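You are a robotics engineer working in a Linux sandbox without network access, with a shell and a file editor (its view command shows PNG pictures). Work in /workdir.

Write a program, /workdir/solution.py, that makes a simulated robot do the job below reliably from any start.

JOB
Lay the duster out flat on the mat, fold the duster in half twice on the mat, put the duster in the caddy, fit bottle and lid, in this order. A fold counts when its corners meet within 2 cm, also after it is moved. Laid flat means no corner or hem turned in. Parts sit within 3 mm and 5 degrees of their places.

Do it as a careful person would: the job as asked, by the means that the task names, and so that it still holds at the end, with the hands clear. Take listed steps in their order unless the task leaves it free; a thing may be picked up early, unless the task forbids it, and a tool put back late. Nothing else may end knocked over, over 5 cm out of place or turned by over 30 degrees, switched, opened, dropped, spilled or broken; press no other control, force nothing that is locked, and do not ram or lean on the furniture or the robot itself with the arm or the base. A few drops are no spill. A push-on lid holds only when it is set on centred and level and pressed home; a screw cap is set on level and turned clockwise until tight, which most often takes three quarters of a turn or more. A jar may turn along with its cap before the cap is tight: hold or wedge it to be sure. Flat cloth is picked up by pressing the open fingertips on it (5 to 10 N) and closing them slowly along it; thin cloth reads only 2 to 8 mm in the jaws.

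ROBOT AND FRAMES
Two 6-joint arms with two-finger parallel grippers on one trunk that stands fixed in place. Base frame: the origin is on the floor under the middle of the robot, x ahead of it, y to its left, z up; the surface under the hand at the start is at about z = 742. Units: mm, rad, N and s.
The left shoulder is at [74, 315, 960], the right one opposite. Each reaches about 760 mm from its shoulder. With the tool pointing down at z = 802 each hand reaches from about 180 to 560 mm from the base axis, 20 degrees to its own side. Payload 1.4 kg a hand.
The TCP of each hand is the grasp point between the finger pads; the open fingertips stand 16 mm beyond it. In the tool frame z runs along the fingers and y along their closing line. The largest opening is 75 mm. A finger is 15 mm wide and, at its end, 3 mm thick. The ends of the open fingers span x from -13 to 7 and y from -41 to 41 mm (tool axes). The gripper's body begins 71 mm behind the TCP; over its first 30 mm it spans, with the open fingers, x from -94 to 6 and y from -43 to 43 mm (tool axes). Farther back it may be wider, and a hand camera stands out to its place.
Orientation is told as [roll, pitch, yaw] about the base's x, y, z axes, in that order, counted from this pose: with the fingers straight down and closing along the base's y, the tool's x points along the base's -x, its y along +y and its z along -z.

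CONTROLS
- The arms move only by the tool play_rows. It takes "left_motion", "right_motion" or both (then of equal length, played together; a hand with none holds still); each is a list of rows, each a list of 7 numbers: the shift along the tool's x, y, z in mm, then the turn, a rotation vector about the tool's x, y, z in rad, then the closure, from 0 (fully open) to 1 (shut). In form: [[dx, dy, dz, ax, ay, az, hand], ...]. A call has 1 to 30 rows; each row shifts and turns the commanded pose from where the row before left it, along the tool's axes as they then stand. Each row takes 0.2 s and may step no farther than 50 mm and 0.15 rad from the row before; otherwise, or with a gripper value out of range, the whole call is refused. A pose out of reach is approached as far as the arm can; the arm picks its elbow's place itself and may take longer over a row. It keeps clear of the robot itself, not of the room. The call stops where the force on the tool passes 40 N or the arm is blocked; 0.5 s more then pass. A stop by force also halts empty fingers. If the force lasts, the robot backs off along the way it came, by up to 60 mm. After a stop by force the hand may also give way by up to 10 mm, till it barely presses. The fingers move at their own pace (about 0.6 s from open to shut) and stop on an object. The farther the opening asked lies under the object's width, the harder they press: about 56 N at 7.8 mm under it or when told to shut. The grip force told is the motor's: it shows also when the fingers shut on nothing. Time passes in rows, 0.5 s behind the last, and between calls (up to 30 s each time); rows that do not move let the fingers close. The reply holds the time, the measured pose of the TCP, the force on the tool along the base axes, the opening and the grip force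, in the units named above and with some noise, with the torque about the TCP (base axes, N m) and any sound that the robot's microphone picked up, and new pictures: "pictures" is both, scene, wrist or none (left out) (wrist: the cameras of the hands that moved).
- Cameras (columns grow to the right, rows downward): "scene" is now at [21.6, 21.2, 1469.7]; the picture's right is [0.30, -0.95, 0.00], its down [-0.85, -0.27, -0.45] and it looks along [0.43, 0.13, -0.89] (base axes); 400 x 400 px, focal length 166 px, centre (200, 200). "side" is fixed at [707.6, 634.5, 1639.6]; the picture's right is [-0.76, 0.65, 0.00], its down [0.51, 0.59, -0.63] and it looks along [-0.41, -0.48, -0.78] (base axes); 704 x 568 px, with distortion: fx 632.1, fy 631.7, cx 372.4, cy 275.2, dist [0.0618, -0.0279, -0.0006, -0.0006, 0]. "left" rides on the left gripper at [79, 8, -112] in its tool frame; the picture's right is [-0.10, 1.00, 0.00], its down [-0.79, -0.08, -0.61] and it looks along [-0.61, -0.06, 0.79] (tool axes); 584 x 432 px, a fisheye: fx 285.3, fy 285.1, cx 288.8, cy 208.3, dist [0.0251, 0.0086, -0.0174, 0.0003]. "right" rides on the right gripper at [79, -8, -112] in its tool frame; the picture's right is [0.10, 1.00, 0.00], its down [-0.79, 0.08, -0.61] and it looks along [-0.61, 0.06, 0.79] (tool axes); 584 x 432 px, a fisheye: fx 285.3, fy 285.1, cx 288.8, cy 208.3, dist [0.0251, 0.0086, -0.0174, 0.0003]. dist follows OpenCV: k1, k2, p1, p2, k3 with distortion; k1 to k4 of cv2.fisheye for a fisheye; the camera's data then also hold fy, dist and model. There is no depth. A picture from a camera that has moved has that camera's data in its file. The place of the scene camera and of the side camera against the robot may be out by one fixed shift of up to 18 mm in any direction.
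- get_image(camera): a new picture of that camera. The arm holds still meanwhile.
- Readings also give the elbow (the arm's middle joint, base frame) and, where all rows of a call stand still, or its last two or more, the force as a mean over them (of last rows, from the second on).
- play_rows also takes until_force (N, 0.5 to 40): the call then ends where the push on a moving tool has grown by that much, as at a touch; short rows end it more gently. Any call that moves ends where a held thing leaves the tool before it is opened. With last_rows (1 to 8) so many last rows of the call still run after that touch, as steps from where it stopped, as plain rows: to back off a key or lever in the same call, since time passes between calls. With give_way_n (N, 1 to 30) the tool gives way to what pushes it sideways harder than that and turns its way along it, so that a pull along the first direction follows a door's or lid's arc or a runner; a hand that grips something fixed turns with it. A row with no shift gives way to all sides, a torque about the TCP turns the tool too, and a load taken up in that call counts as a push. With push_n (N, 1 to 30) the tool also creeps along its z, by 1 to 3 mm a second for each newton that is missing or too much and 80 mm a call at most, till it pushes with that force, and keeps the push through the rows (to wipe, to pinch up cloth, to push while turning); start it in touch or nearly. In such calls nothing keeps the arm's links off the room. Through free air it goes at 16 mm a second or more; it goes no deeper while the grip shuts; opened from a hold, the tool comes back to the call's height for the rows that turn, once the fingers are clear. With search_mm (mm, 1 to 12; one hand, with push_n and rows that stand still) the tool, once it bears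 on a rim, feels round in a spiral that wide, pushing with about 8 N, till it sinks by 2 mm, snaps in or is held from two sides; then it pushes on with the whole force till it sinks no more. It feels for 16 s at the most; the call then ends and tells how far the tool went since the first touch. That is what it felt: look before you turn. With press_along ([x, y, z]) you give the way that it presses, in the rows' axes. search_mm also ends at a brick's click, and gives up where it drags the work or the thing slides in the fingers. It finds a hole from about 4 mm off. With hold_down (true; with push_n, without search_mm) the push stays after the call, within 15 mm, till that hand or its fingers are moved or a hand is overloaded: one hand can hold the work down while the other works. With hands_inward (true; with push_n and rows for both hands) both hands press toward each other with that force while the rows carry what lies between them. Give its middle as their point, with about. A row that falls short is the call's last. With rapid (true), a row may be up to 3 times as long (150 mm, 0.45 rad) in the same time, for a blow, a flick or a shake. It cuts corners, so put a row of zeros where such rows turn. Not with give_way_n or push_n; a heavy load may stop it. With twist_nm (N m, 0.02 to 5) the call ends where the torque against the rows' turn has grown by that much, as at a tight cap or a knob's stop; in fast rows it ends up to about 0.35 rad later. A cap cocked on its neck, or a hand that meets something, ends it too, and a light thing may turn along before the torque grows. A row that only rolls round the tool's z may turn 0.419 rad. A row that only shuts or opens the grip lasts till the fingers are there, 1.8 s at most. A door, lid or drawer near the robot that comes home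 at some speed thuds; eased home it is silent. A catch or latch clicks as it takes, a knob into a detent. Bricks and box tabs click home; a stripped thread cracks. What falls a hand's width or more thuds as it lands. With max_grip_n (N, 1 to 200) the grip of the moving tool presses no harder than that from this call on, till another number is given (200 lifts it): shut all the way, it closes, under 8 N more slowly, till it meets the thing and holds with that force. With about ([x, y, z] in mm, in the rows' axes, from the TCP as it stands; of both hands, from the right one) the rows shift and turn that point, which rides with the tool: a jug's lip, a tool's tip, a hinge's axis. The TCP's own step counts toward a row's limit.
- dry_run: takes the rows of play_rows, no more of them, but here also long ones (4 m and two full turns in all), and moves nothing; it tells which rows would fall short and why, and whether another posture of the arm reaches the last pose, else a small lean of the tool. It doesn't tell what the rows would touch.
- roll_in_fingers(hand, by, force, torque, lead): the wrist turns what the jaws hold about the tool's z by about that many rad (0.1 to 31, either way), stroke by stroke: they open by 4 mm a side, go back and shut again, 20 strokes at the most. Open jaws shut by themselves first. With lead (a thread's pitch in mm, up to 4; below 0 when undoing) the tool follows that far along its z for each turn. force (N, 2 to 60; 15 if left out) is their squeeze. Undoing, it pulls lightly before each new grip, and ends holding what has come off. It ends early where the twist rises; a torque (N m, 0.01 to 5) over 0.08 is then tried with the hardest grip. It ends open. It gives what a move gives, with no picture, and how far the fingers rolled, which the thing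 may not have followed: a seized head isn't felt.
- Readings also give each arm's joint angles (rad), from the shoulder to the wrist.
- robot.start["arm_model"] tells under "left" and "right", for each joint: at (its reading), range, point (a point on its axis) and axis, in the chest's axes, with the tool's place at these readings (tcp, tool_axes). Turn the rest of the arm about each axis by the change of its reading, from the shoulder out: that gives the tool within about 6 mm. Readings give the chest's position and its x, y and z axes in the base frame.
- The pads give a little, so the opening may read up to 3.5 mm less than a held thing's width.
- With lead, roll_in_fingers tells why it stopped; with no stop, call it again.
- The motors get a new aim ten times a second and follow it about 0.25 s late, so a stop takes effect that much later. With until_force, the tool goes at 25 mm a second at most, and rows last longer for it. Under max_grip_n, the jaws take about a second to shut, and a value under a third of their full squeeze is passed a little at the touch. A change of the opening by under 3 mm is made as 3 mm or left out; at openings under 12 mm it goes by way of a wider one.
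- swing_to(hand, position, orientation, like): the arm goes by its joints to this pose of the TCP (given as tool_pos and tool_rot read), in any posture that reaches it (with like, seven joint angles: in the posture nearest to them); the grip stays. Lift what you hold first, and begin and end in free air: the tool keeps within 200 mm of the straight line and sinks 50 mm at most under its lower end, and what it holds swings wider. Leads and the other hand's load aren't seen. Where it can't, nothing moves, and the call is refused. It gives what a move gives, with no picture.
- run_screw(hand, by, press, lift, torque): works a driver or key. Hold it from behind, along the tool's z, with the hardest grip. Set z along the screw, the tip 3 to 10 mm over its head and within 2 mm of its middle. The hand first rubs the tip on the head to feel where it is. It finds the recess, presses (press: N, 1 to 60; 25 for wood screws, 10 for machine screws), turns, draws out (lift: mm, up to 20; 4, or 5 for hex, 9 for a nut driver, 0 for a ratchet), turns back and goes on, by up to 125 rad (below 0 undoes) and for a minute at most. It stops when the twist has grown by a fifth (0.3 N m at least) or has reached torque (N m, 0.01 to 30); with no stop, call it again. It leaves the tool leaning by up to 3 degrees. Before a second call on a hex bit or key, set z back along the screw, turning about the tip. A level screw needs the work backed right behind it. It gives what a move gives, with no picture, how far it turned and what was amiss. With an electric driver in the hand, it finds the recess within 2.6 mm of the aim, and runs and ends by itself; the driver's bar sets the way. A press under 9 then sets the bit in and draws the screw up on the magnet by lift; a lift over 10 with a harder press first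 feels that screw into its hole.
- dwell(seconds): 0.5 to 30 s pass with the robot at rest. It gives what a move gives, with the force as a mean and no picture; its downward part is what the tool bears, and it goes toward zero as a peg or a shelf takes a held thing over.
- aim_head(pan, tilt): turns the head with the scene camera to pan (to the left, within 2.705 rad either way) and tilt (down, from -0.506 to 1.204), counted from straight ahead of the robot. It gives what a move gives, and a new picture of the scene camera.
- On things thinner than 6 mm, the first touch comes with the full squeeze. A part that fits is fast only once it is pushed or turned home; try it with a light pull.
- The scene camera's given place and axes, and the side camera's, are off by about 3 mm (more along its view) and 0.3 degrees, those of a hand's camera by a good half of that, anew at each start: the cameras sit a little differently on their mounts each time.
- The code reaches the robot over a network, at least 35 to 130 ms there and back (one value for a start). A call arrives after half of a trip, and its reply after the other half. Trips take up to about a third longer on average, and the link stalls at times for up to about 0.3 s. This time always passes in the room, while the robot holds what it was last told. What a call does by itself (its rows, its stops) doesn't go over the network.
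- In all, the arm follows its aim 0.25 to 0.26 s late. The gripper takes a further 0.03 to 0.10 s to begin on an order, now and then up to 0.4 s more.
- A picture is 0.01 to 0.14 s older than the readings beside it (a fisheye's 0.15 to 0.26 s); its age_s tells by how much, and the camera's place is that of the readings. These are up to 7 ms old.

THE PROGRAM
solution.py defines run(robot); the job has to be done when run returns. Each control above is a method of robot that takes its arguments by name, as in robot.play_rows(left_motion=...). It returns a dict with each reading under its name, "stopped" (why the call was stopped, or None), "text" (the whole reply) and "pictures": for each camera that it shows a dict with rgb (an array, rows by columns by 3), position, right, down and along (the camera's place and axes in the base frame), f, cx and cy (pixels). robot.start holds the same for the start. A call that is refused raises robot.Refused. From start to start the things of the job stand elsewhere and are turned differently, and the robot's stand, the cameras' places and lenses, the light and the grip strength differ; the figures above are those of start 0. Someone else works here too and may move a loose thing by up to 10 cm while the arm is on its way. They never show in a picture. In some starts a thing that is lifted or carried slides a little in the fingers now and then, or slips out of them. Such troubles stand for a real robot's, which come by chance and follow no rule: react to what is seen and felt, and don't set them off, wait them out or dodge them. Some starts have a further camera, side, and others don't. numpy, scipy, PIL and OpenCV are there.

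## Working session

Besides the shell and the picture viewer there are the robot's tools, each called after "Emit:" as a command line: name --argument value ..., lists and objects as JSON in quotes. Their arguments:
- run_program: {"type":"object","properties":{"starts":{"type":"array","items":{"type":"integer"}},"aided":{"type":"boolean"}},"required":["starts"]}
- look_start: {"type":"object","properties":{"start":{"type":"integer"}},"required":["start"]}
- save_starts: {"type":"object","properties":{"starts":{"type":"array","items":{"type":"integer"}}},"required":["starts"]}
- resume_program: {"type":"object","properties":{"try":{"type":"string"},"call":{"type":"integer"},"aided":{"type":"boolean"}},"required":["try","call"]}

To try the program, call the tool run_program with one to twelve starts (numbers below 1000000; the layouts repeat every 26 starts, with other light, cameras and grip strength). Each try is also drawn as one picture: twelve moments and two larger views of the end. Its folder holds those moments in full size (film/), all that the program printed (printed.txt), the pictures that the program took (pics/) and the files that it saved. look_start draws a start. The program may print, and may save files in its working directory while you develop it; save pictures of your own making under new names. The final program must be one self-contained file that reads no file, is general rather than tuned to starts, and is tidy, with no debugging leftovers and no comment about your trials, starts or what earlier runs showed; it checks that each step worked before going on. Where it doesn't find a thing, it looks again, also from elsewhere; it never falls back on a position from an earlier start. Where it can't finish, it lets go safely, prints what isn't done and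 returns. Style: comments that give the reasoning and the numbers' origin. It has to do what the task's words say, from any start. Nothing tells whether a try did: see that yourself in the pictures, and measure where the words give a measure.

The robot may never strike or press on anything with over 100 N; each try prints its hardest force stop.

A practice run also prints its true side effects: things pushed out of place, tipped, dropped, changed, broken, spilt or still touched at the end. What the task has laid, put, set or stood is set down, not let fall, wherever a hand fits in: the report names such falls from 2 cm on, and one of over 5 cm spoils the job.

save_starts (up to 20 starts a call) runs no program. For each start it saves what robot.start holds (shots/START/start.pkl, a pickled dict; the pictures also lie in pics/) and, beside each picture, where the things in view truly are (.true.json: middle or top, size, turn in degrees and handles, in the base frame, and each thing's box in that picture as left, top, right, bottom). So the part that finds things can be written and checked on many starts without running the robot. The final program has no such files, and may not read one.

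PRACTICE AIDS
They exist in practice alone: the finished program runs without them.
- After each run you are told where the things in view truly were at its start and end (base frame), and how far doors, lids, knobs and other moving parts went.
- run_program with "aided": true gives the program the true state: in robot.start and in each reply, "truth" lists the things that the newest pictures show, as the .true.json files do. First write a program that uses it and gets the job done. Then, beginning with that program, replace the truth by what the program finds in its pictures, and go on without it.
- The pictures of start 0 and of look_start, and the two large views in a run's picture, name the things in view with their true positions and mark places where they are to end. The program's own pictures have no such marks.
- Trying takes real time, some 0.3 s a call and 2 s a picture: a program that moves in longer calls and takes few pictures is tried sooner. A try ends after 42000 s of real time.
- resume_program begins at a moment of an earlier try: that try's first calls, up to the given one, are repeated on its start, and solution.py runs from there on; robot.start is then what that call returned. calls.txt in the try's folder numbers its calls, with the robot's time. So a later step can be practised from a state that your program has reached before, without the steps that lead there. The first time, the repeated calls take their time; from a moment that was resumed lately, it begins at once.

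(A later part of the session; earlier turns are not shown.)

View /workdir/v/a.png

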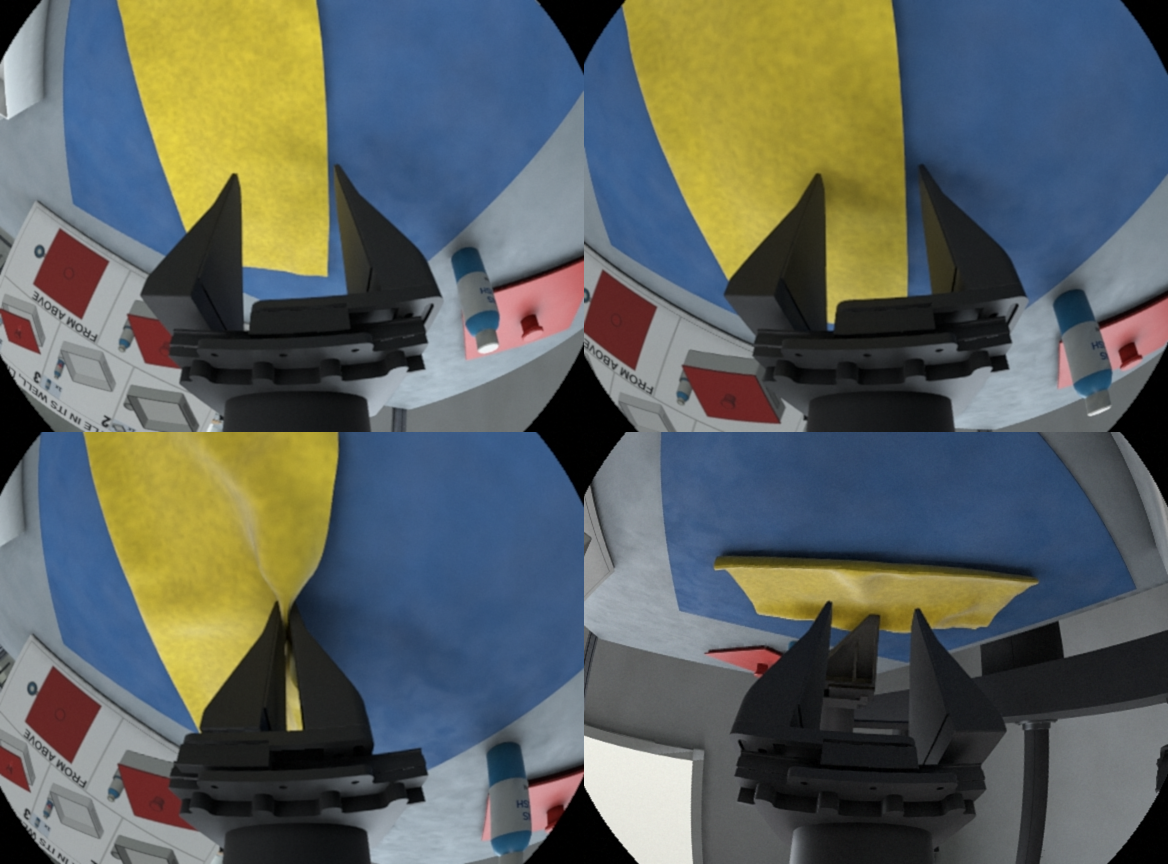

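```bash
cd /workdir && cat src/p07_pinching.py
```

```text
# ----------------------------------------------------------------------------
# Pinching the duster
# ----------------------------------------------------------------------------

PRESS = 6.0         # N; the task says 5 to 10
HELD = 0.9          # empty jaws read 0, one doubled layer about 1.6 mm
# Ways to pinch a corner, closing along one of its hems: how far the jaws' middle is along
# that hem and in from it, and their opening. The next is tried when one gets no hold.
PINCHES = [(25, 15, 42), (30, 17, 46), (39, 16, 44)]
PITCHES = sorted(np.arange(-0.5, 0.81, 0.1), key=abs)


def survey(rig, hands, square, distance=420):
    """Looks at the duster where it should be, and again from elsewhere if part of it is hidden; None if it is not on the mat."""
    duster, views = None, []
    for _ in range(3):
        views += look_at(rig, hands, spread_over(square, MAT_Z), distance, unlike=views)
        try:
            duster = Duster(views[-len(hands):], rig.mat.centre)
        except Failed:
            square, distance = rig.mat, 480
            continue
        if duster.unseen < 15 or len(hands) == 1:
            break
        square = Square(duster.centre, 0, np.abs(duster.border - duster.centre).max())
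    return duster


def stances_at(rig, hand, tips, yaws, pitches=PITCHES):
    """Ways to set both fingertips down at this place at about one of these yaws, as (cost, stance), the best first.

    Far places need the hand swung forward, which works only when it faces away from its shoulder."""
    found, home = [], bearing(hand, tips)
    wanted = wrap(np.array(yaws) - home)
    for yaw in {*np.clip(wanted[:, None] + (0, 0.2, -0.2, 0.45, -0.45, 0.8, -0.8), -1.8, 1.8).ravel()}:
        for pitch in pitches:
            # A swung hand stands on one edge of its fingers, which should be the one at this place.
            edge = at(5 * np.clip(pitch / 0.15, -1, 1) * along(home + yaw), 6 * abs(np.sin(pitch)))
            stance = Stance(tips + edge, home + yaw, pitch)
            pose = stance.leant(hand, 0)
            if (reaches(hand, *pose, spare=20) and reaches(hand, *stance.moved(25 * UP).leant(hand, 0))
                    and rig.room_gap(hand, inverse(hand, *pose)[0]) > 0):
                found.append((2.5 * np.abs(yaw - wanted).min() + 0.8 * abs(pitch), stance))
                break
    return sorted(found, key=lambda f: f[0])


class Grip:
    """A hand's way of pinching the duster by a spot of its outline.

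    The hand shifts by `draw` while the jaws shut, so that the finger on the
    side of the duster's body stays put and only the other one gathers cloth."""

    def __init__(self, spot, stance, bite, draw, cost, layers=0):
        self.spot, self.bite, self.cost = spot, bite, cost
        self.draw = float(draw @ left_of(along(stance.yaw)))
        # With one finger on the mat and one on so many layers, the hand is rolled to touch with both.
        self.step = 2.0 * layers * np.sign(self.draw)
        self.stance = Stance(stance.tips + layers * UP, stance.yaw, stance.pitch, np.arcsin(self.step / bite))

    def shift(self, stance):
        return at(self.draw * left_of(along(stance.yaw)), 0)

    def shut(self):
        return self.stance.moved(self.shift(self.stance))

    def over(self, height):
        """A swung hand comes down along its fingers."""
        return self.stance.moved(at(-max(self.stance.pitch, 0) * max(height - 12, 0) * along(self.stance.yaw), height))

    def approach(self):
        return self.over(75).moved(at(-12 * along(self.stance.yaw), 0))

    def overhang(self, way):
        """How far the spot lies beyond the shut jaws in this direction, as the cloth lay."""
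        return float((self.spot.tip - self.shut().tips)[:2] @ way)


def grips_at(rig, hand, spot, offset, closing, bite, drawn=False, cost=0.0, layers=0):
    """Grips at an offset from the spot that close along a direction, the best first."""
    tips = at(spot.tip[:2] + offset, MAT_Z)
    if any(box.distance(tips) < bite / 2 + 8 for box, _ in rig.room.values()):
        return []
    return [Grip(spot, stance, bite, drawn * bite / 2 * closing, cost + more, layers)
            for more, stance in stances_at(rig, hand, tips, heading(closing) + np.array([-0.5, 0.5]) * np.pi)]


def spot_grips(rig, hand, spot, style=0, toward=None):
    """Grips for a corner or a point of a hem, the best first; `toward` is the way to the other hand.

    The weave bends easily only along the hems, so the jaws close along one: if they can,
    across the way to the other hand, as the ridge in them would else run on as a long pleat."""
    reach, inset, bite = PINCHES[style]
    if not isinstance(spot, Corner):
        return grips_at(rig, hand, spot, -inset * spot.out, left_of(spot.out), bite)
    if spot.angle < 1.1:    # several layers rolled to a point
        return grips_at(rig, hand, spot, -32 * spot.out, left_of(spot.out), 45)
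    grips = []
    for way, run, side in zip(spot.ways, spot.runs, (1, -1)):
        offset = (reach + inset * max(1 / np.tan(spot.angle), 0)) * way + side * inset * left_of(way)
        cost = 0.6 * ramp(run, 70, 30) + (0 if toward is None else 2.5 * abs(way @ unit(toward)))
        grips += grips_at(rig, hand, spot, offset, way, bite, drawn=True, cost=cost)
    return sorted(grips, key=lambda grip: grip.cost)


def grips_gap(rig, grips):
    """The least clearance on the way down to these grips and while they shut."""
    return rig.stance_gap(*({hand: stage(grip) for hand, grip in grips.items()}
                            for stage in (Grip.approach, lambda grip: grip.stance, Grip.shut)))


def holding(rig):
    return [hand for hand, arm in rig.arms.items() if arm.grip and arm.closure == 1 and HELD < arm.width < 24]


def find_again(view, spot):
    """How far from where it was seen before a close look shows the spot; None if the duster is not there."""
    sighting, shifts = Sighting(view, spot.tip, 90), []
    if isinstance(spot, Corner):
        for other in sighting.corners:
            point, miss = meeting((spot.eye, other.eye), (spot.tip, other.tip))
            level = view.on_plane(view.project(other.tip), spot.tip[2])[0]
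            # Two looks from much the same side don't tell the height.
            crossed = norm(np.cross(unit(point - spot.eye), unit(point - other.eye))) > 0.35
            tip = point if crossed and miss < 5 and MAT_Z - 4 < point[2] < MAT_Z + 40 else level
            if other.out @ spot.out > 0.6 and norm(tip[:2] - spot.tip[:2]) < 24:
                shifts.append(at(tip - spot.tip, 0))
    elif not spot.raised:
        steps = np.arange(-20.0, 21.0)
        cells = sighting.cell(spot.tip[:2] + np.outer(steps, spot.out))
        cloth = sighting.cloth[cells]
        edges = np.flatnonzero(cloth[:-1] & ~cloth[1:] & ~sighting.blind[cells][1:])
        shifts = [at(steps[edge] * spot.out, 0) for edge in edges]
    if shifts:
        return min(shifts, key=norm)
    inner, outer = (sighting.cell(spot.tip[:2] + np.outer(reach, spot.out)) for reach in ((-14, -32), (22, 45)))
    return np.zeros(3) if (sighting.cloth | sighting.hidden)[inner].any() and not sighting.cloth[outer].all() else None


def pinch(rig, grips, force=PRESS, lift=30):
    """Pinches up the duster with {hand: grip}, and tells which hands got hold of it.

    Someone may have moved it while the arm was on its way, so each hand looks again from close by."""
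    for hand, grip in grips.items():
        rig.arms[hand].closure, rig.arms[hand].grip = 1 - grip.bite / OPENING, grip
    rig.swing({hand: grip.approach() for hand, grip in grips.items()}, still=3)
    shifts = {hand: find_again(rig.look(hand), grip.spot) if grip.spot else np.zeros(3) for hand, grip in grips.items()}
    if any(shift is None for shift in shifts.values()):
        raise Failed("the duster is no longer where it was")

    def over(height):
        return {hand: grip.over(height).moved(shifts[hand]) for hand, grip in grips.items()}

    rig.line((over(40), 25), (over(12), 14), still=1)
    rig.settle(grips, tries=1)
    rig.line((over(2), 10))
    rig.press(grips, force)
    dev_pinch(rig, grips, shifts) #DEV
    rig.rub({hand: grip.shift(grip.stance) for hand, grip in grips.items()}, dict.fromkeys(grips, 0.0), force, 6, still=2)
    rig.line((rig.shifted(grips, 10 * UP), 8), (rig.shifted(grips, lift * UP), 15))
    say('lifted', [rig.arms[h].width for h in grips]) #DEV
    missed = [hand for hand in grips if hand not in holding(rig)]
    if missed:  # a mere wisp of cloth must not be dragged off
        rig.grip(dict.fromkeys(missed, 30))
    return [hand for hand in grips if hand not in missed]


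def take_hold(rig, grips):
    """Pinches; a hand that misses tries the other ways of pinching its spot."""
    pinch(rig, grips)
    for hand, grip in grips.items():
        for style in range(1, len(PINCHES)):
            if hand in holding(rig):
                break
            # Like the first in yaw, as the way on was planned with that.
            choices = [g for g in spot_grips(rig, hand, grip.spot, style) if grips_gap(rig, {hand: g}) > 0]
            if choices:
                pinch(rig, {hand: min(choices, key=lambda g: g.cost + abs(wrap(g.stance.yaw - grip.stance.yaw)))})
    return holding(rig)


def let_go(rig, hands, wider=22):
    """Opens on the mat as the pinch closed, and further, which smooths its ridge out again; then rises."""
    arms = {hand: rig.arms[hand] for hand in hands}
    widths = {hand: min(arm.grip.bite + wider, OPENING) for hand, arm in arms.items()}
    rig.press(hands, 2.5)
    rig.rub({hand: -arm.grip.shift(arm.stance) * widths[hand] / arm.grip.bite for hand, arm in arms.items()}, widths, 2.5, 7)
    rise(rig, hands)


def rise(rig, hands):
    for hand in hands:
        rig.arms[hand].grip = None
    rig.line((rig.shifted(hands, 20 * UP), 10), (rig.shifted(hands, 100 * UP), 40))


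class TwoHands:
    """Both hands on the duster, to be moved and turned as one."""

    def __init__(self, stances):
        self.stances = stances
        left, right = stances["left"].tips, stances["right"].tips
        self.width, self.middle, self.line = norm(left - right), (left + right)[:2] / 2, heading(left - right)

    def yaw(self, hand, place, twist):
        """The hand's yaw, counted from its bearing, when it has turned along with the duster."""
        stance = self.stances[hand]
        home = bearing(hand, stance.tips)
        return wrap(stance.yaw - home) + twist + home - bearing(hand, place)

    def over(self, middle, height, twist, width):
        places = {hand: middle + side * along(self.line + twist) * width / 2 for hand, side in SIDE.items()}
        return {hand: Stance(at(place, MAT_Z + height), bearing(hand, place) + np.clip(self.yaw(hand, place, twist), -1.8, 1.8))
                for hand, place in places.items()}


def set_down(rig):
    """Lowers whatever the hands still hold of the duster, well inside the mat's edges, and lets go."""
    hands = holding(rig)
    if hands:
        middle = np.mean([rig.arms[hand].stance.tips for hand in hands], axis=0)
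        shift = at(rig.floor.nearest(middle, 130) - middle[:2], 0)
        # From over the caddy it must first clear the rim, hanging at full length.
        up = max(1020 - middle[2], 0) * UP if rig.floor.outside(middle) > 20 else 0 * UP
        rig.line((rig.shifted(hands, up), 30), (rig.shifted(hands, up + shift), 30),
                 ({hand: s.raised_to(MAT_Z + 8) for hand, s in rig.shifted(hands, shift).items()}, 20))
        let_go(rig, hands, 0)


def retreat(rig):
    """After a knock or a failed step: lets go, and gets both hands up and away."""
    for attempt in range(4):
        try:
            if attempt < 2:
                set_down(rig)
            rig.grip(dict.fromkeys(SIDE, 55), still=2, max_grip_n=200)
            for arm in rig.arms.values():
                arm.grip = None
            low = [hand for hand, arm in rig.arms.items() if arm.stance.tips[2] < 850]
            if low and (attempt % 2 or rig.arms_gap({}) > -5):
                rig.follow([{hand: backed(rig.arms[hand].goal, distance) for hand in low} for distance in (25, 70)])
            park(rig, SIDE)
            return
        except Failed as failure:
            print("while backing off:", failure)
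            say('FAILED retreat', failure) #DEV
```

```bash
cd /workdir && cat src/p09_folding.py src/dev.py
```

```text
# ----------------------------------------------------------------------------
# Folding the duster and putting it away
#
# A fold is draped: the duster is pinched on its middle line and lifted, so
# that its halves hang against each other, and is then laid down trailing.
# ----------------------------------------------------------------------------

FOLD_BITE = 44.0
NEAR_PITCH = 0.6    # hands that face each other like this come within 80 mm
HANG = DUSTER / 2 - FOLD_BITE / 2       # what hangs below the jaws


class Drape(TwoHands):
    """The way in which both hands lift the duster by a fold and lay it down around `centre`.

    It is drawn toward the heading `slant` if `side` is 1, and the other way if it is -1."""

    def __init__(self, rig, stances, centre, slant, side):
        super().__init__(stances)
        self.rig, self.centre, self.slant, self.side = rig, centre, slant, side
        self.twist, self.way, across = wrap(slant + np.pi / 2 - self.line), side * along(slant), along(slant + np.pi / 2)
        self.end = centre + (HANG - DUSTER / 4) * self.way
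        # The run is as long as the room allows; what it has beyond HANG drags the hems straight.
        for self.run in range(240, 150, -10):
            self.start = self.end - self.run * self.way
            hems = self.start + np.outer((1, -1), across) * (self.width / 2 + 20)
            if rig.floor.outside(hems).max() < 20 and hems[:, 0].min() > 235:
                break

    def held(self, middle, height, share=1.0, swing=0.0):
        return {hand: Stance(s.tips, s.yaw, self.stances[hand].pitch, self.stances[hand].roll).swung(-swing * self.way).eased(hand)
                for hand, s in self.over(middle, height, share * self.twist, self.width + 2).items()}

    def lifting(self):
        return [(self.held(self.middle, height, 0), 16) for height in (90, HANG + 40)]

    def laying(self):
        return [(self.held(self.middle + share * (self.start - self.middle), HANG + 30, share), 24) for share in (0.33, 0.67, 1)] + \
            [(self.held(self.start + 70 * self.way, HANG - 20), 20), (self.held(self.end - 35 * self.way, 26, 1, 0.3), 20),
             (self.held(self.end, 13, 1, 0.3), 12)]

    def cost(self):
        """Of turning the hands against the cloth, leaning them, coming near things, and a short run."""
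        cost = (240 - self.run) / 100
        for stances in (self.held(self.start, HANG + 30), self.held(self.end + 30 * self.way, 13)):
            leans = [stance.lean(hand) for hand, stance in stances.items()]
            if None in leans or min(body_gap(hand, inverse(hand, *s.leant(hand, lean))[0])
                                    for (hand, s), lean in zip(stances.items(), leans)) < 0:
                return np.inf
            cost += sum(leans) + max(-self.rig.stance_gap(stances), 0) / 10
            cost += sum(abs(wrap(s.yaw - self.stances[hand].yaw - self.twist)) for hand, s in stances.items())
        return cost

    def perform(self):
        rig = self.rig
        say('drape', self.centre, 'twist', self.twist, 'way', self.way * 100, 'run', self.run, 'width', self.width, 'cost', float(self.cost())) #DEV
        rig.line(*self.lifting(), still=2)
        dev_look(rig, [], 'draped') #DEV
        if len(holding(rig)) < 2:
            raise Failed("the duster slipped out of the jaws")
        rig.line(*self.laying(), still=1)
        rig.settle(SIDE, tries=1)
        dev_look(rig, SIDE, 'laid') #DEV
        # The ridge that was in the jaws still stands; the rear finger tips it over forward.
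        rig.grip(dict.fromkeys(SIDE, 26), still=1)
        rig.line((rig.shifted(SIDE, at(42 * self.way, 0)), 10), (rig.shifted(SIDE, at(46 * self.way, 90)), 30))
        for arm in rig.arms.values():
            arm.grip = None


def folded(duster, way, folds):
    """The rectangle of a duster with so many neat folds, its first axis toward the last one; else None.

    The layers can't be told apart from above, but where two corners miss each other, the outline
    is longer by half as much, or no rectangle."""
    box = duster.rectangle(way)
    stray = box.outside(duster.border)
    excess = 2 * box.half - ((143, 293), (143, 143))[folds - 1]
    dev_fold(DEV['rig'], duster, box, stray) #DEV
    if not duster.unseen and excess.min() > -12 and excess.max() < DEV['excess'] and np.abs(stray).max() < DEV['stray']:
        return box
    return None


def facing_grip(rig, hand, spot, inset, bite):
    """A grip across an edge of the strip, from outside and with the hand leaning outward; None if out of reach."""
    found = stances_at(rig, hand, at(spot.tip[:2] - inset * spot.out, MAT_Z), [heading(-spot.out)], [NEAR_PITCH])
    return Grip(spot, found[0][1], bite, np.zeros(2), found[0][0]) if found and found[0][0] < 1.2 else None


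def strip_edges(strip):
    """For each hand the middle of the strip's long edge on its side, and which hand has the closed one."""
    closed = "left" if strip.axes[0][1] > 0 else "right"
    return {hand: Spot(strip.place((side * strip.half[0], 0)), side * strip.axes[0], raised=True)
            for hand, side in ((closed, 1), (OTHER[closed], -1))}, closed


def second_drape(rig, stances):
    """It ends with the fold toward the caddy."""
    slant = TwoHands(stances).line - np.pi / 2
    drapes = [Drape(rig, stances, rig.floor.nearest(wish, 125), slant, -np.sign(np.sin(slant)))
              for wish in product((370, 400, 430, 460), (-30, 10, 50))]
    return min(drapes, key=Drape.cost)


def strip_cost(rig, strip):
    """How hard the second fold is to get at, even if the strip comes to lie a little off."""
    grips = [facing_grip(rig, hand, spot, 15, FOLD_BITE) for shift in ((0, 0), (15, 15), (15, -15))
             for hand, spot in strip_edges(Square(strip.centre + shift, strip.yaw, strip.half))[0].items()]
    return sum(4 if grip is None else grip.cost - 0.8 * NEAR_PITCH for grip in grips)


def plan_first_fold(rig, box):
    """Grips on the middles of the side hems, and the drape from there.

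    The strip is laid down aslant: only so can both hands get at its middle line for the second fold."""
    choices, best = {}, (np.inf, None, None)
    for hand, side in SIDE.items():
        spot = Spot(box.place((0, side * box.half[1])), side * box.axes[1])
        grips = grips_at(rig, hand, spot, -15 * spot.out, box.axes[0], FOLD_BITE)
        choices[hand] = [next(g for g in grips if np.sign(g.stance.yaw) == way) for way in {np.sign(g.stance.yaw) for g in grips}]
    for slant in (-0.85, -1.0, -1.15, 0.85, 1.0, 1.15):
        extent = DUSTER / 2 * np.abs([np.sin(slant), np.cos(slant)]) + DUSTER / 4 * np.abs([np.cos(slant), np.sin(slant)])
        for wish in ((390, 0), (390, rig.floor.centre[1]), (430, 0)):
            centre = rig.floor.nearest(wish, extent + 12)
            later = strip_cost(rig, Square(centre, rig.floor.yaw + slant, (DUSTER / 4, DUSTER / 2))) + 0.3 * (slant > 0)
            for left, right, side in product(choices["left"], choices["right"], (-1, 1)):
                cost = later + left.cost + right.cost + 0.1 * side
                if cost < best[0]:
                    drape = Drape(rig, {"left": left.stance, "right": right.stance}, centre, rig.floor.yaw + slant, side)
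                    best = min(best, (cost + drape.cost(), {"left": left, "right": right}, drape), key=lambda b: b[0])
    if best[1] is None:
        raise Failed("the duster's hems are out of reach")
    return best[1:]


def fold_once(rig, duster):
    """Both hands fold the flat duster by the middles of its side hems."""
    grips, plan = plan_first_fold(rig, duster.rectangle(rig.floor.axes[0]))
    if len(pinch(rig, grips)) < 2:
        raise Failed("the hands got no hold on the duster's hems")
    return Drape(rig, {hand: arm.stance for hand, arm in rig.arms.items()}, plan.centre, plan.slant, plan.side)


def fold_again(rig, strip):
    """Folds the strip across its middle.

    A pinch takes only the top layer, except at the closed edge. So one hand lifts the strip
    there, which raises a ridge in both layers, and the other takes that near the open edge."""
    edges, first = strip_edges(strip)
    second = OTHER[first]
    grip = facing_grip(rig, first, edges[first], 8, FOLD_BITE)
    if grip is None:
        raise Failed("the folded duster is out of reach")
    park(rig, [second])
    if not pinch(rig, {first: grip}, lift=12):
        raise Failed("the hand got no hold on the folded duster")
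    base, out = rig.arms[first].stance.raised_to(MAT_Z + 3), edges[second].out
    for height, inset, force, bite in DEV['tents']:
        shortening = 139 - np.sqrt(139**2 - height**2)
        rig.line(({first: base.moved(at(0.6 * shortening * out, height))}, 12), still=1)
        dev_look(rig, [first], 'tent') #DEV
        spot = Spot(edges[second].tip[:2] - 0.4 * shortening * out, out, raised=True)
        grip = facing_grip(rig, second, spot, inset * (1 - shortening / 139), bite)
        if grip is None:
            raise Failed("the folded duster is out of reach")
        say('TENT', height, inset, force, bite, 'gap', grips_gap(rig, {second: grip})) #DEV
        if pinch(rig, {second: grip}, force, lift=25):
            dev_look(rig, [second], 'tent') #DEV
            if rig.arms[second].width > 2.8:
                return second_drape(rig, {hand: arm.stance for hand, arm in rig.arms.items()})
            rig.line((rig.shifted([second], -22 * UP), 12))
            let_go(rig, [second], 0)
    raise Failed("the hand got no hold on both layers")


def put_away(rig, packet):
    """Takes the folded duster by its last fold and trails it over the caddy's rim, which keeps its layers together."""
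    park(rig, ["left"])
    locate_caddy(rig)
    hand, caddy = "right", rig.caddy
    spot = Spot(packet.place((packet.half[0], 0)), packet.axes[0], raised=True)
    way = min([*caddy.axes, *-caddy.axes], key=lambda axis: axis[1])
    twist = wrap(heading(way) - heading(spot.out))
    choices = grips_at(rig, hand, spot, -10 * spot.out, left_of(spot.out), FOLD_BITE)
    if DEV['carry'] == 1: choices = grips_at(rig, hand, spot, -6 * spot.out, -spot.out, 40, drawn=True, layers=4) #DEV
    grip = min(choices, key=lambda g: g.cost + 2 * max(abs(wrap(g.stance.yaw + twist)) - 1.6, 0), default=None)
    if grip is None or not pinch(rig, {hand: grip}, lift=20):
        raise Failed("the hand got no hold on the folded duster")
    stance, high = rig.arms[hand].stance, 830
    dev_look(rig, [hand], 'tent') #DEV

    def over(past, z):
        place = caddy.centre + (past - RIM_HALF) * way
        return {hand: Stance(at(place, z), wrist_yaw(hand, place, stance.yaw + twist))}

    rig.line((over(-110, (785 + high) / 2), 16), (over(-45, high), 16), still=1)
    dev_look(rig, [], 'carried') #DEV
    if hand not in holding(rig):
        raise Failed("the duster slipped out of the jaws")
    rig.line((over(50, high), 16), still=1)
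    dev_look(rig, [], 'carried') #DEV
    rig.line((over(115, 800), 14), (over(150, 762), 10), still=1)
    dev_look(rig, [hand], 'inside') #DEV
    rig.grip({hand: 30}, still=2)
    rig.arms[hand].grip = None
    rig.line((over(150, 785), 8), (over(150, 870), 20))
    return way


def lies_in_caddy(rig, way):
    """Still folded, and wholly below and within the rim, so that the lid will fit."""
    view = look_at(rig, ["right"], spread_over(rig.caddy, 770), 330)[0]
    duster = Duster([view], rig.caddy.centre, 200)
    at_rim = view.on_plane(view.project(np.c_[duster.border, np.full(len(duster.border), CLOTH_Z)]), RIM_Z)
    say('in caddy', float(rig.caddy.outside(at_rim).max())) #DEV
    return folded(duster, way, 2) is not None and rig.caddy.outside(at_rim).max() < 2


def stow_duster(rig):
    """Opens, folds and stows the duster. Each step starts from a new look, and a fold that is not neat is undone."""
    opener, work = Opener(rig), work_square(rig)
    drape, folds, strayed = None, 0, False
    for _ in range(70):
        try:
            square = Square(drape.centre, 0, (175, 105)[folds - 1]) if folds else Square(work.centre, work.yaw, work.half + 30)
            duster = None if strayed else survey(rig, SIDE, square, 360 if folds else 420)
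            if duster is None or rig.mat.outside(duster.centre) > 0:
                folds, strayed = 0, False
                fetch(rig)
                continue
            box = folds and folded(duster, drape.way, folds)
            if not folds: dev_round(rig, duster) #DEV
            if not box:
                folds = 0
            if folds == 2:
                way = put_away(rig, box)
                if lies_in_caddy(rig, way):
                    return
                strayed = True
            elif folds == 1 or opener.is_done(duster):
                save_state(rig, '%d_%d' % (folds, DEV['calls'])) #DEV
                drape = fold_again(rig, box) if folds else fold_once(rig, duster)
                drape.perform()
                folds, opener = folds + 1, Opener(rig)
                opener.pinched = [arm.tips() for arm in rig.arms.values()]
            else:
                opener.step(duster)
        except Failed as failure:
            print("while handling the duster:", failure)
            say('FAILED', failure) #DEV
            retreat(rig)
    raise Failed("the duster is not folded and in the caddy")


# ---- development only ----
import pickle, os, time
DEV = dict(views=[], truth=None, t=0, calls=0, log=[], rig=None)
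def say(*a):
    s = ' '.join(np.array2string(np.asarray(x), precision=1, suppress_small=True) if isinstance(x, np.ndarray) else ('%.2f' % x if isinstance(x, float) else str(x)) for x in a)
    with open('dev.txt', 'a') as f: f.write('[%d %.0fs] %s\n' % (DEV['calls'], DEV['t'], s))
class TimeUp(BaseException): pass
class Spy:
    def __init__(s, robot): s.r = robot; s.start = robot.start; s.Refused = robot.Refused; DEV['truth'] = robot.start.get('truth')
    def __getattr__(s, n):
        f = getattr(s.r, n)
        def g(**k):
            if DEV['t'] > DEV.get('limit', 1e9): raise TimeUp()
            r = f(**k); DEV['calls'] += 1; DEV['t'] = r.get('t', DEV['t'])
            if r.get('truth'):
                old = {t['name'] + ('T' if 'top' in t else ''): t for t in DEV['truth'] or []}
                old.update({t['name'] + ('T' if 'top' in t else ''): t for t in r['truth']}); DEV['truth'] = list(old.values())
            if r.get('stopped'): say('STOPPED', r['stopped'], '|', r.get('text','')[:0])
            if 'sound' in r.get('text', '') or 'heard' in r.get('text', ''): say('SOUND', [l for l in r['text'].split('\n') if 'sound' in l or 'heard' in l])
            return r
        return g
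def truth(name, top=False):
    for t in DEV['truth'] or []:
        if t['name'] == name and ('top' in t) == top: return t
def keep(view, label=''):
    d = {k: (np.packbits(v) if k == 'covered' else v) for k, v in view.__dict__.items() if k not in ('smooth', 'share', 'rgb')}
    os.makedirs('views', exist_ok=True); n = len(DEV['views']); DEV['views'].append(0)
    cv2.imwrite('views/%03d.png' % n, view.rgb[:, :, ::-1])
    pickle.dump((d, label, DEV['truth'], DEV['calls'], DEV['rig'] and DEV['rig'].mat and DEV['rig'].mat.__dict__), open('views/%03d.pkl' % n, 'wb'))
    du = truth('duster')
    say('view', n, label, getattr(view, 'hand', ''), getattr(view, 'support', ''), *([view.surprise * [1, 1, 1, 57, 57, 57]] if hasattr(view, 'surprise') else []), *([np.array(du['own_corners']).astype(int).tolist(), du['lies_open']] if du else []))
    return view
_look = Rig.look
def _look2(self, hand, *a, **k):
    DEV['rig'] = self
    import sys
    v=_look(self, hand, *a, **k); v.hand=hand; v.width=self.arms[hand].width
    return keep(v, sys._getframe(1).f_code.co_name.replace('<listcomp>','look_at'))
Rig.look = _look2
def side_view(rig, label='side'):
    if 'side' in rig.robot.start['pictures']: return keep(View(rig.robot.get_image(camera='side')['pictures']['side']), label)
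def _flat(o):
    if isinstance(o, Spy): return None
    if type(o).__name__ in globals() and hasattr(o, '__dict__'): return ('__obj__', type(o).__name__, _flat(o.__dict__))
    if isinstance(o, dict): return {k: _flat(v) for k, v in o.items()}
    if isinstance(o, (list, tuple)): return type(o)(_flat(v) for v in o)
    return o
def _unflat(o):
    if isinstance(o, tuple) and len(o) == 3 and isinstance(o[0], str) and o[0] == '__obj__':
        x = object.__new__(globals()[o[1]]); x.__dict__.update(_unflat(o[2])); return x
    if isinstance(o, dict): return {k: _unflat(v) for k, v in o.items()}
    if isinstance(o, (list, tuple)): return type(o)(_unflat(v) for v in o)
    return o
def save_state(obj, name):
    pickle.dump((_flat(obj), DEV['truth']), open('state_%s.pkl' % name, 'wb')); say('STATE', name)
def load_state(path, robot):
    obj, DEV['truth'] = pickle.load(open(path, 'rb')); obj = _unflat(obj); getattr(obj, 'rig', obj).robot = robot; return obj
try: DEV['var']=int(os.getcwd().split('start')[-1].split('_')[0])
except Exception: DEV['var']=0
def offset(rig):
    return at(rig.mat.centre-np.array(truth('mat',True)['top'][:2]),0)
def own(rig):
    return np.array(truth('duster')['own_corners'])+offset(rig)
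def dev_pinch(rig,grips,shifts):
    for h,g in grips.items():
        c=g.spot or Spot(g.stance.tips,None); d=np.linalg.norm(own(rig)[:,:2]-c.tip[:2]-shifts[h][:2],axis=1) if truth('duster') else np.zeros(1)
        say('PINCH',h,type(c).__name__,c.tip,'q',float(getattr(c,'quality',0)),'angle',float(getattr(c,'angle',0)),'own',int(d.argmin()),float(d.min()),'bite',g.bite,'draw',g.draw,'cost',float(g.cost),'yaw',int(np.degrees(wrap(g.stance.yaw))),'pitch',g.stance.pitch,'shift',shifts[h],'err',rig.arms[h].tips()-g.stance.tips-shifts[h],'F',rig.arms[h].force)
def dev_look(rig,hands,label):
    if not DEV.get('looks',1): return
    for h in hands:
        v=View(rig.robot.get_image(camera=h)['pictures'][h]); a=rig.arms[h]; a.calibration.correct(v,a.read,a.q,a.lag(),None); v.hand=h; v.width=a.width
        keep(v,label); say('  tips',h,a.tips(),'w',a.width)
    if label in ('hang','draped','carried','inside','tent','shaken','unshaken') and not side_view(rig,label+'_side'):
        keep(View(rig.robot.get_image(camera='scene')['pictures']['scene']),label+'_scene')
def gaps(rig):
    c=own(rig); return np.array([np.linalg.norm(c[i]-c[j]) for i,j in ((0,1),(1,2),(2,3),(3,0),(0,2),(1,3))])
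def dev_fold(rig,duster,box,stray):
    say('FOLD size',2*box.half,'at',box.centre,'yaw',box.yaw,'stray',float(stray.min()),float(stray.max()),'spread',duster.spread,*(['gaps',gaps(rig),'top',truth('duster')['top_z'],'open',truth('duster')['lies_open']] if truth('duster') else []))
def dev_part(rig,hand,part):
    rig.look(hand,learn=False); dev_parts(rig)
def dev_parts(rig):
    if truth('caddy'):
        c=Square(truth('caddy',True)['top'],np.radians(truth('caddy',True)['yaw']+90),0)
        say('  TRUE', *[x for n in ('polish bottle','caddy lid') for x in (n,c.local(truth(n)['centre']),truth(n)['foot_top_z'],truth(n)['yaw'],truth(n)['tilt'])],'caddy',truth('caddy')['centre'],truth('caddy')['yaw'])
def dev_round(rig,duster):
    n=DEV['round']=DEV.get('round',-1)+1
    du=truth('duster')
    say('ROUND',n,'spread',duster.spread,*(['true',du['lies_open'],'top',du['top_z'],'gaps',gaps(rig)] if du else []),'unseen',duster.unseen,[round(float(c.quality),2) for c in duster.corners[:4]])
```

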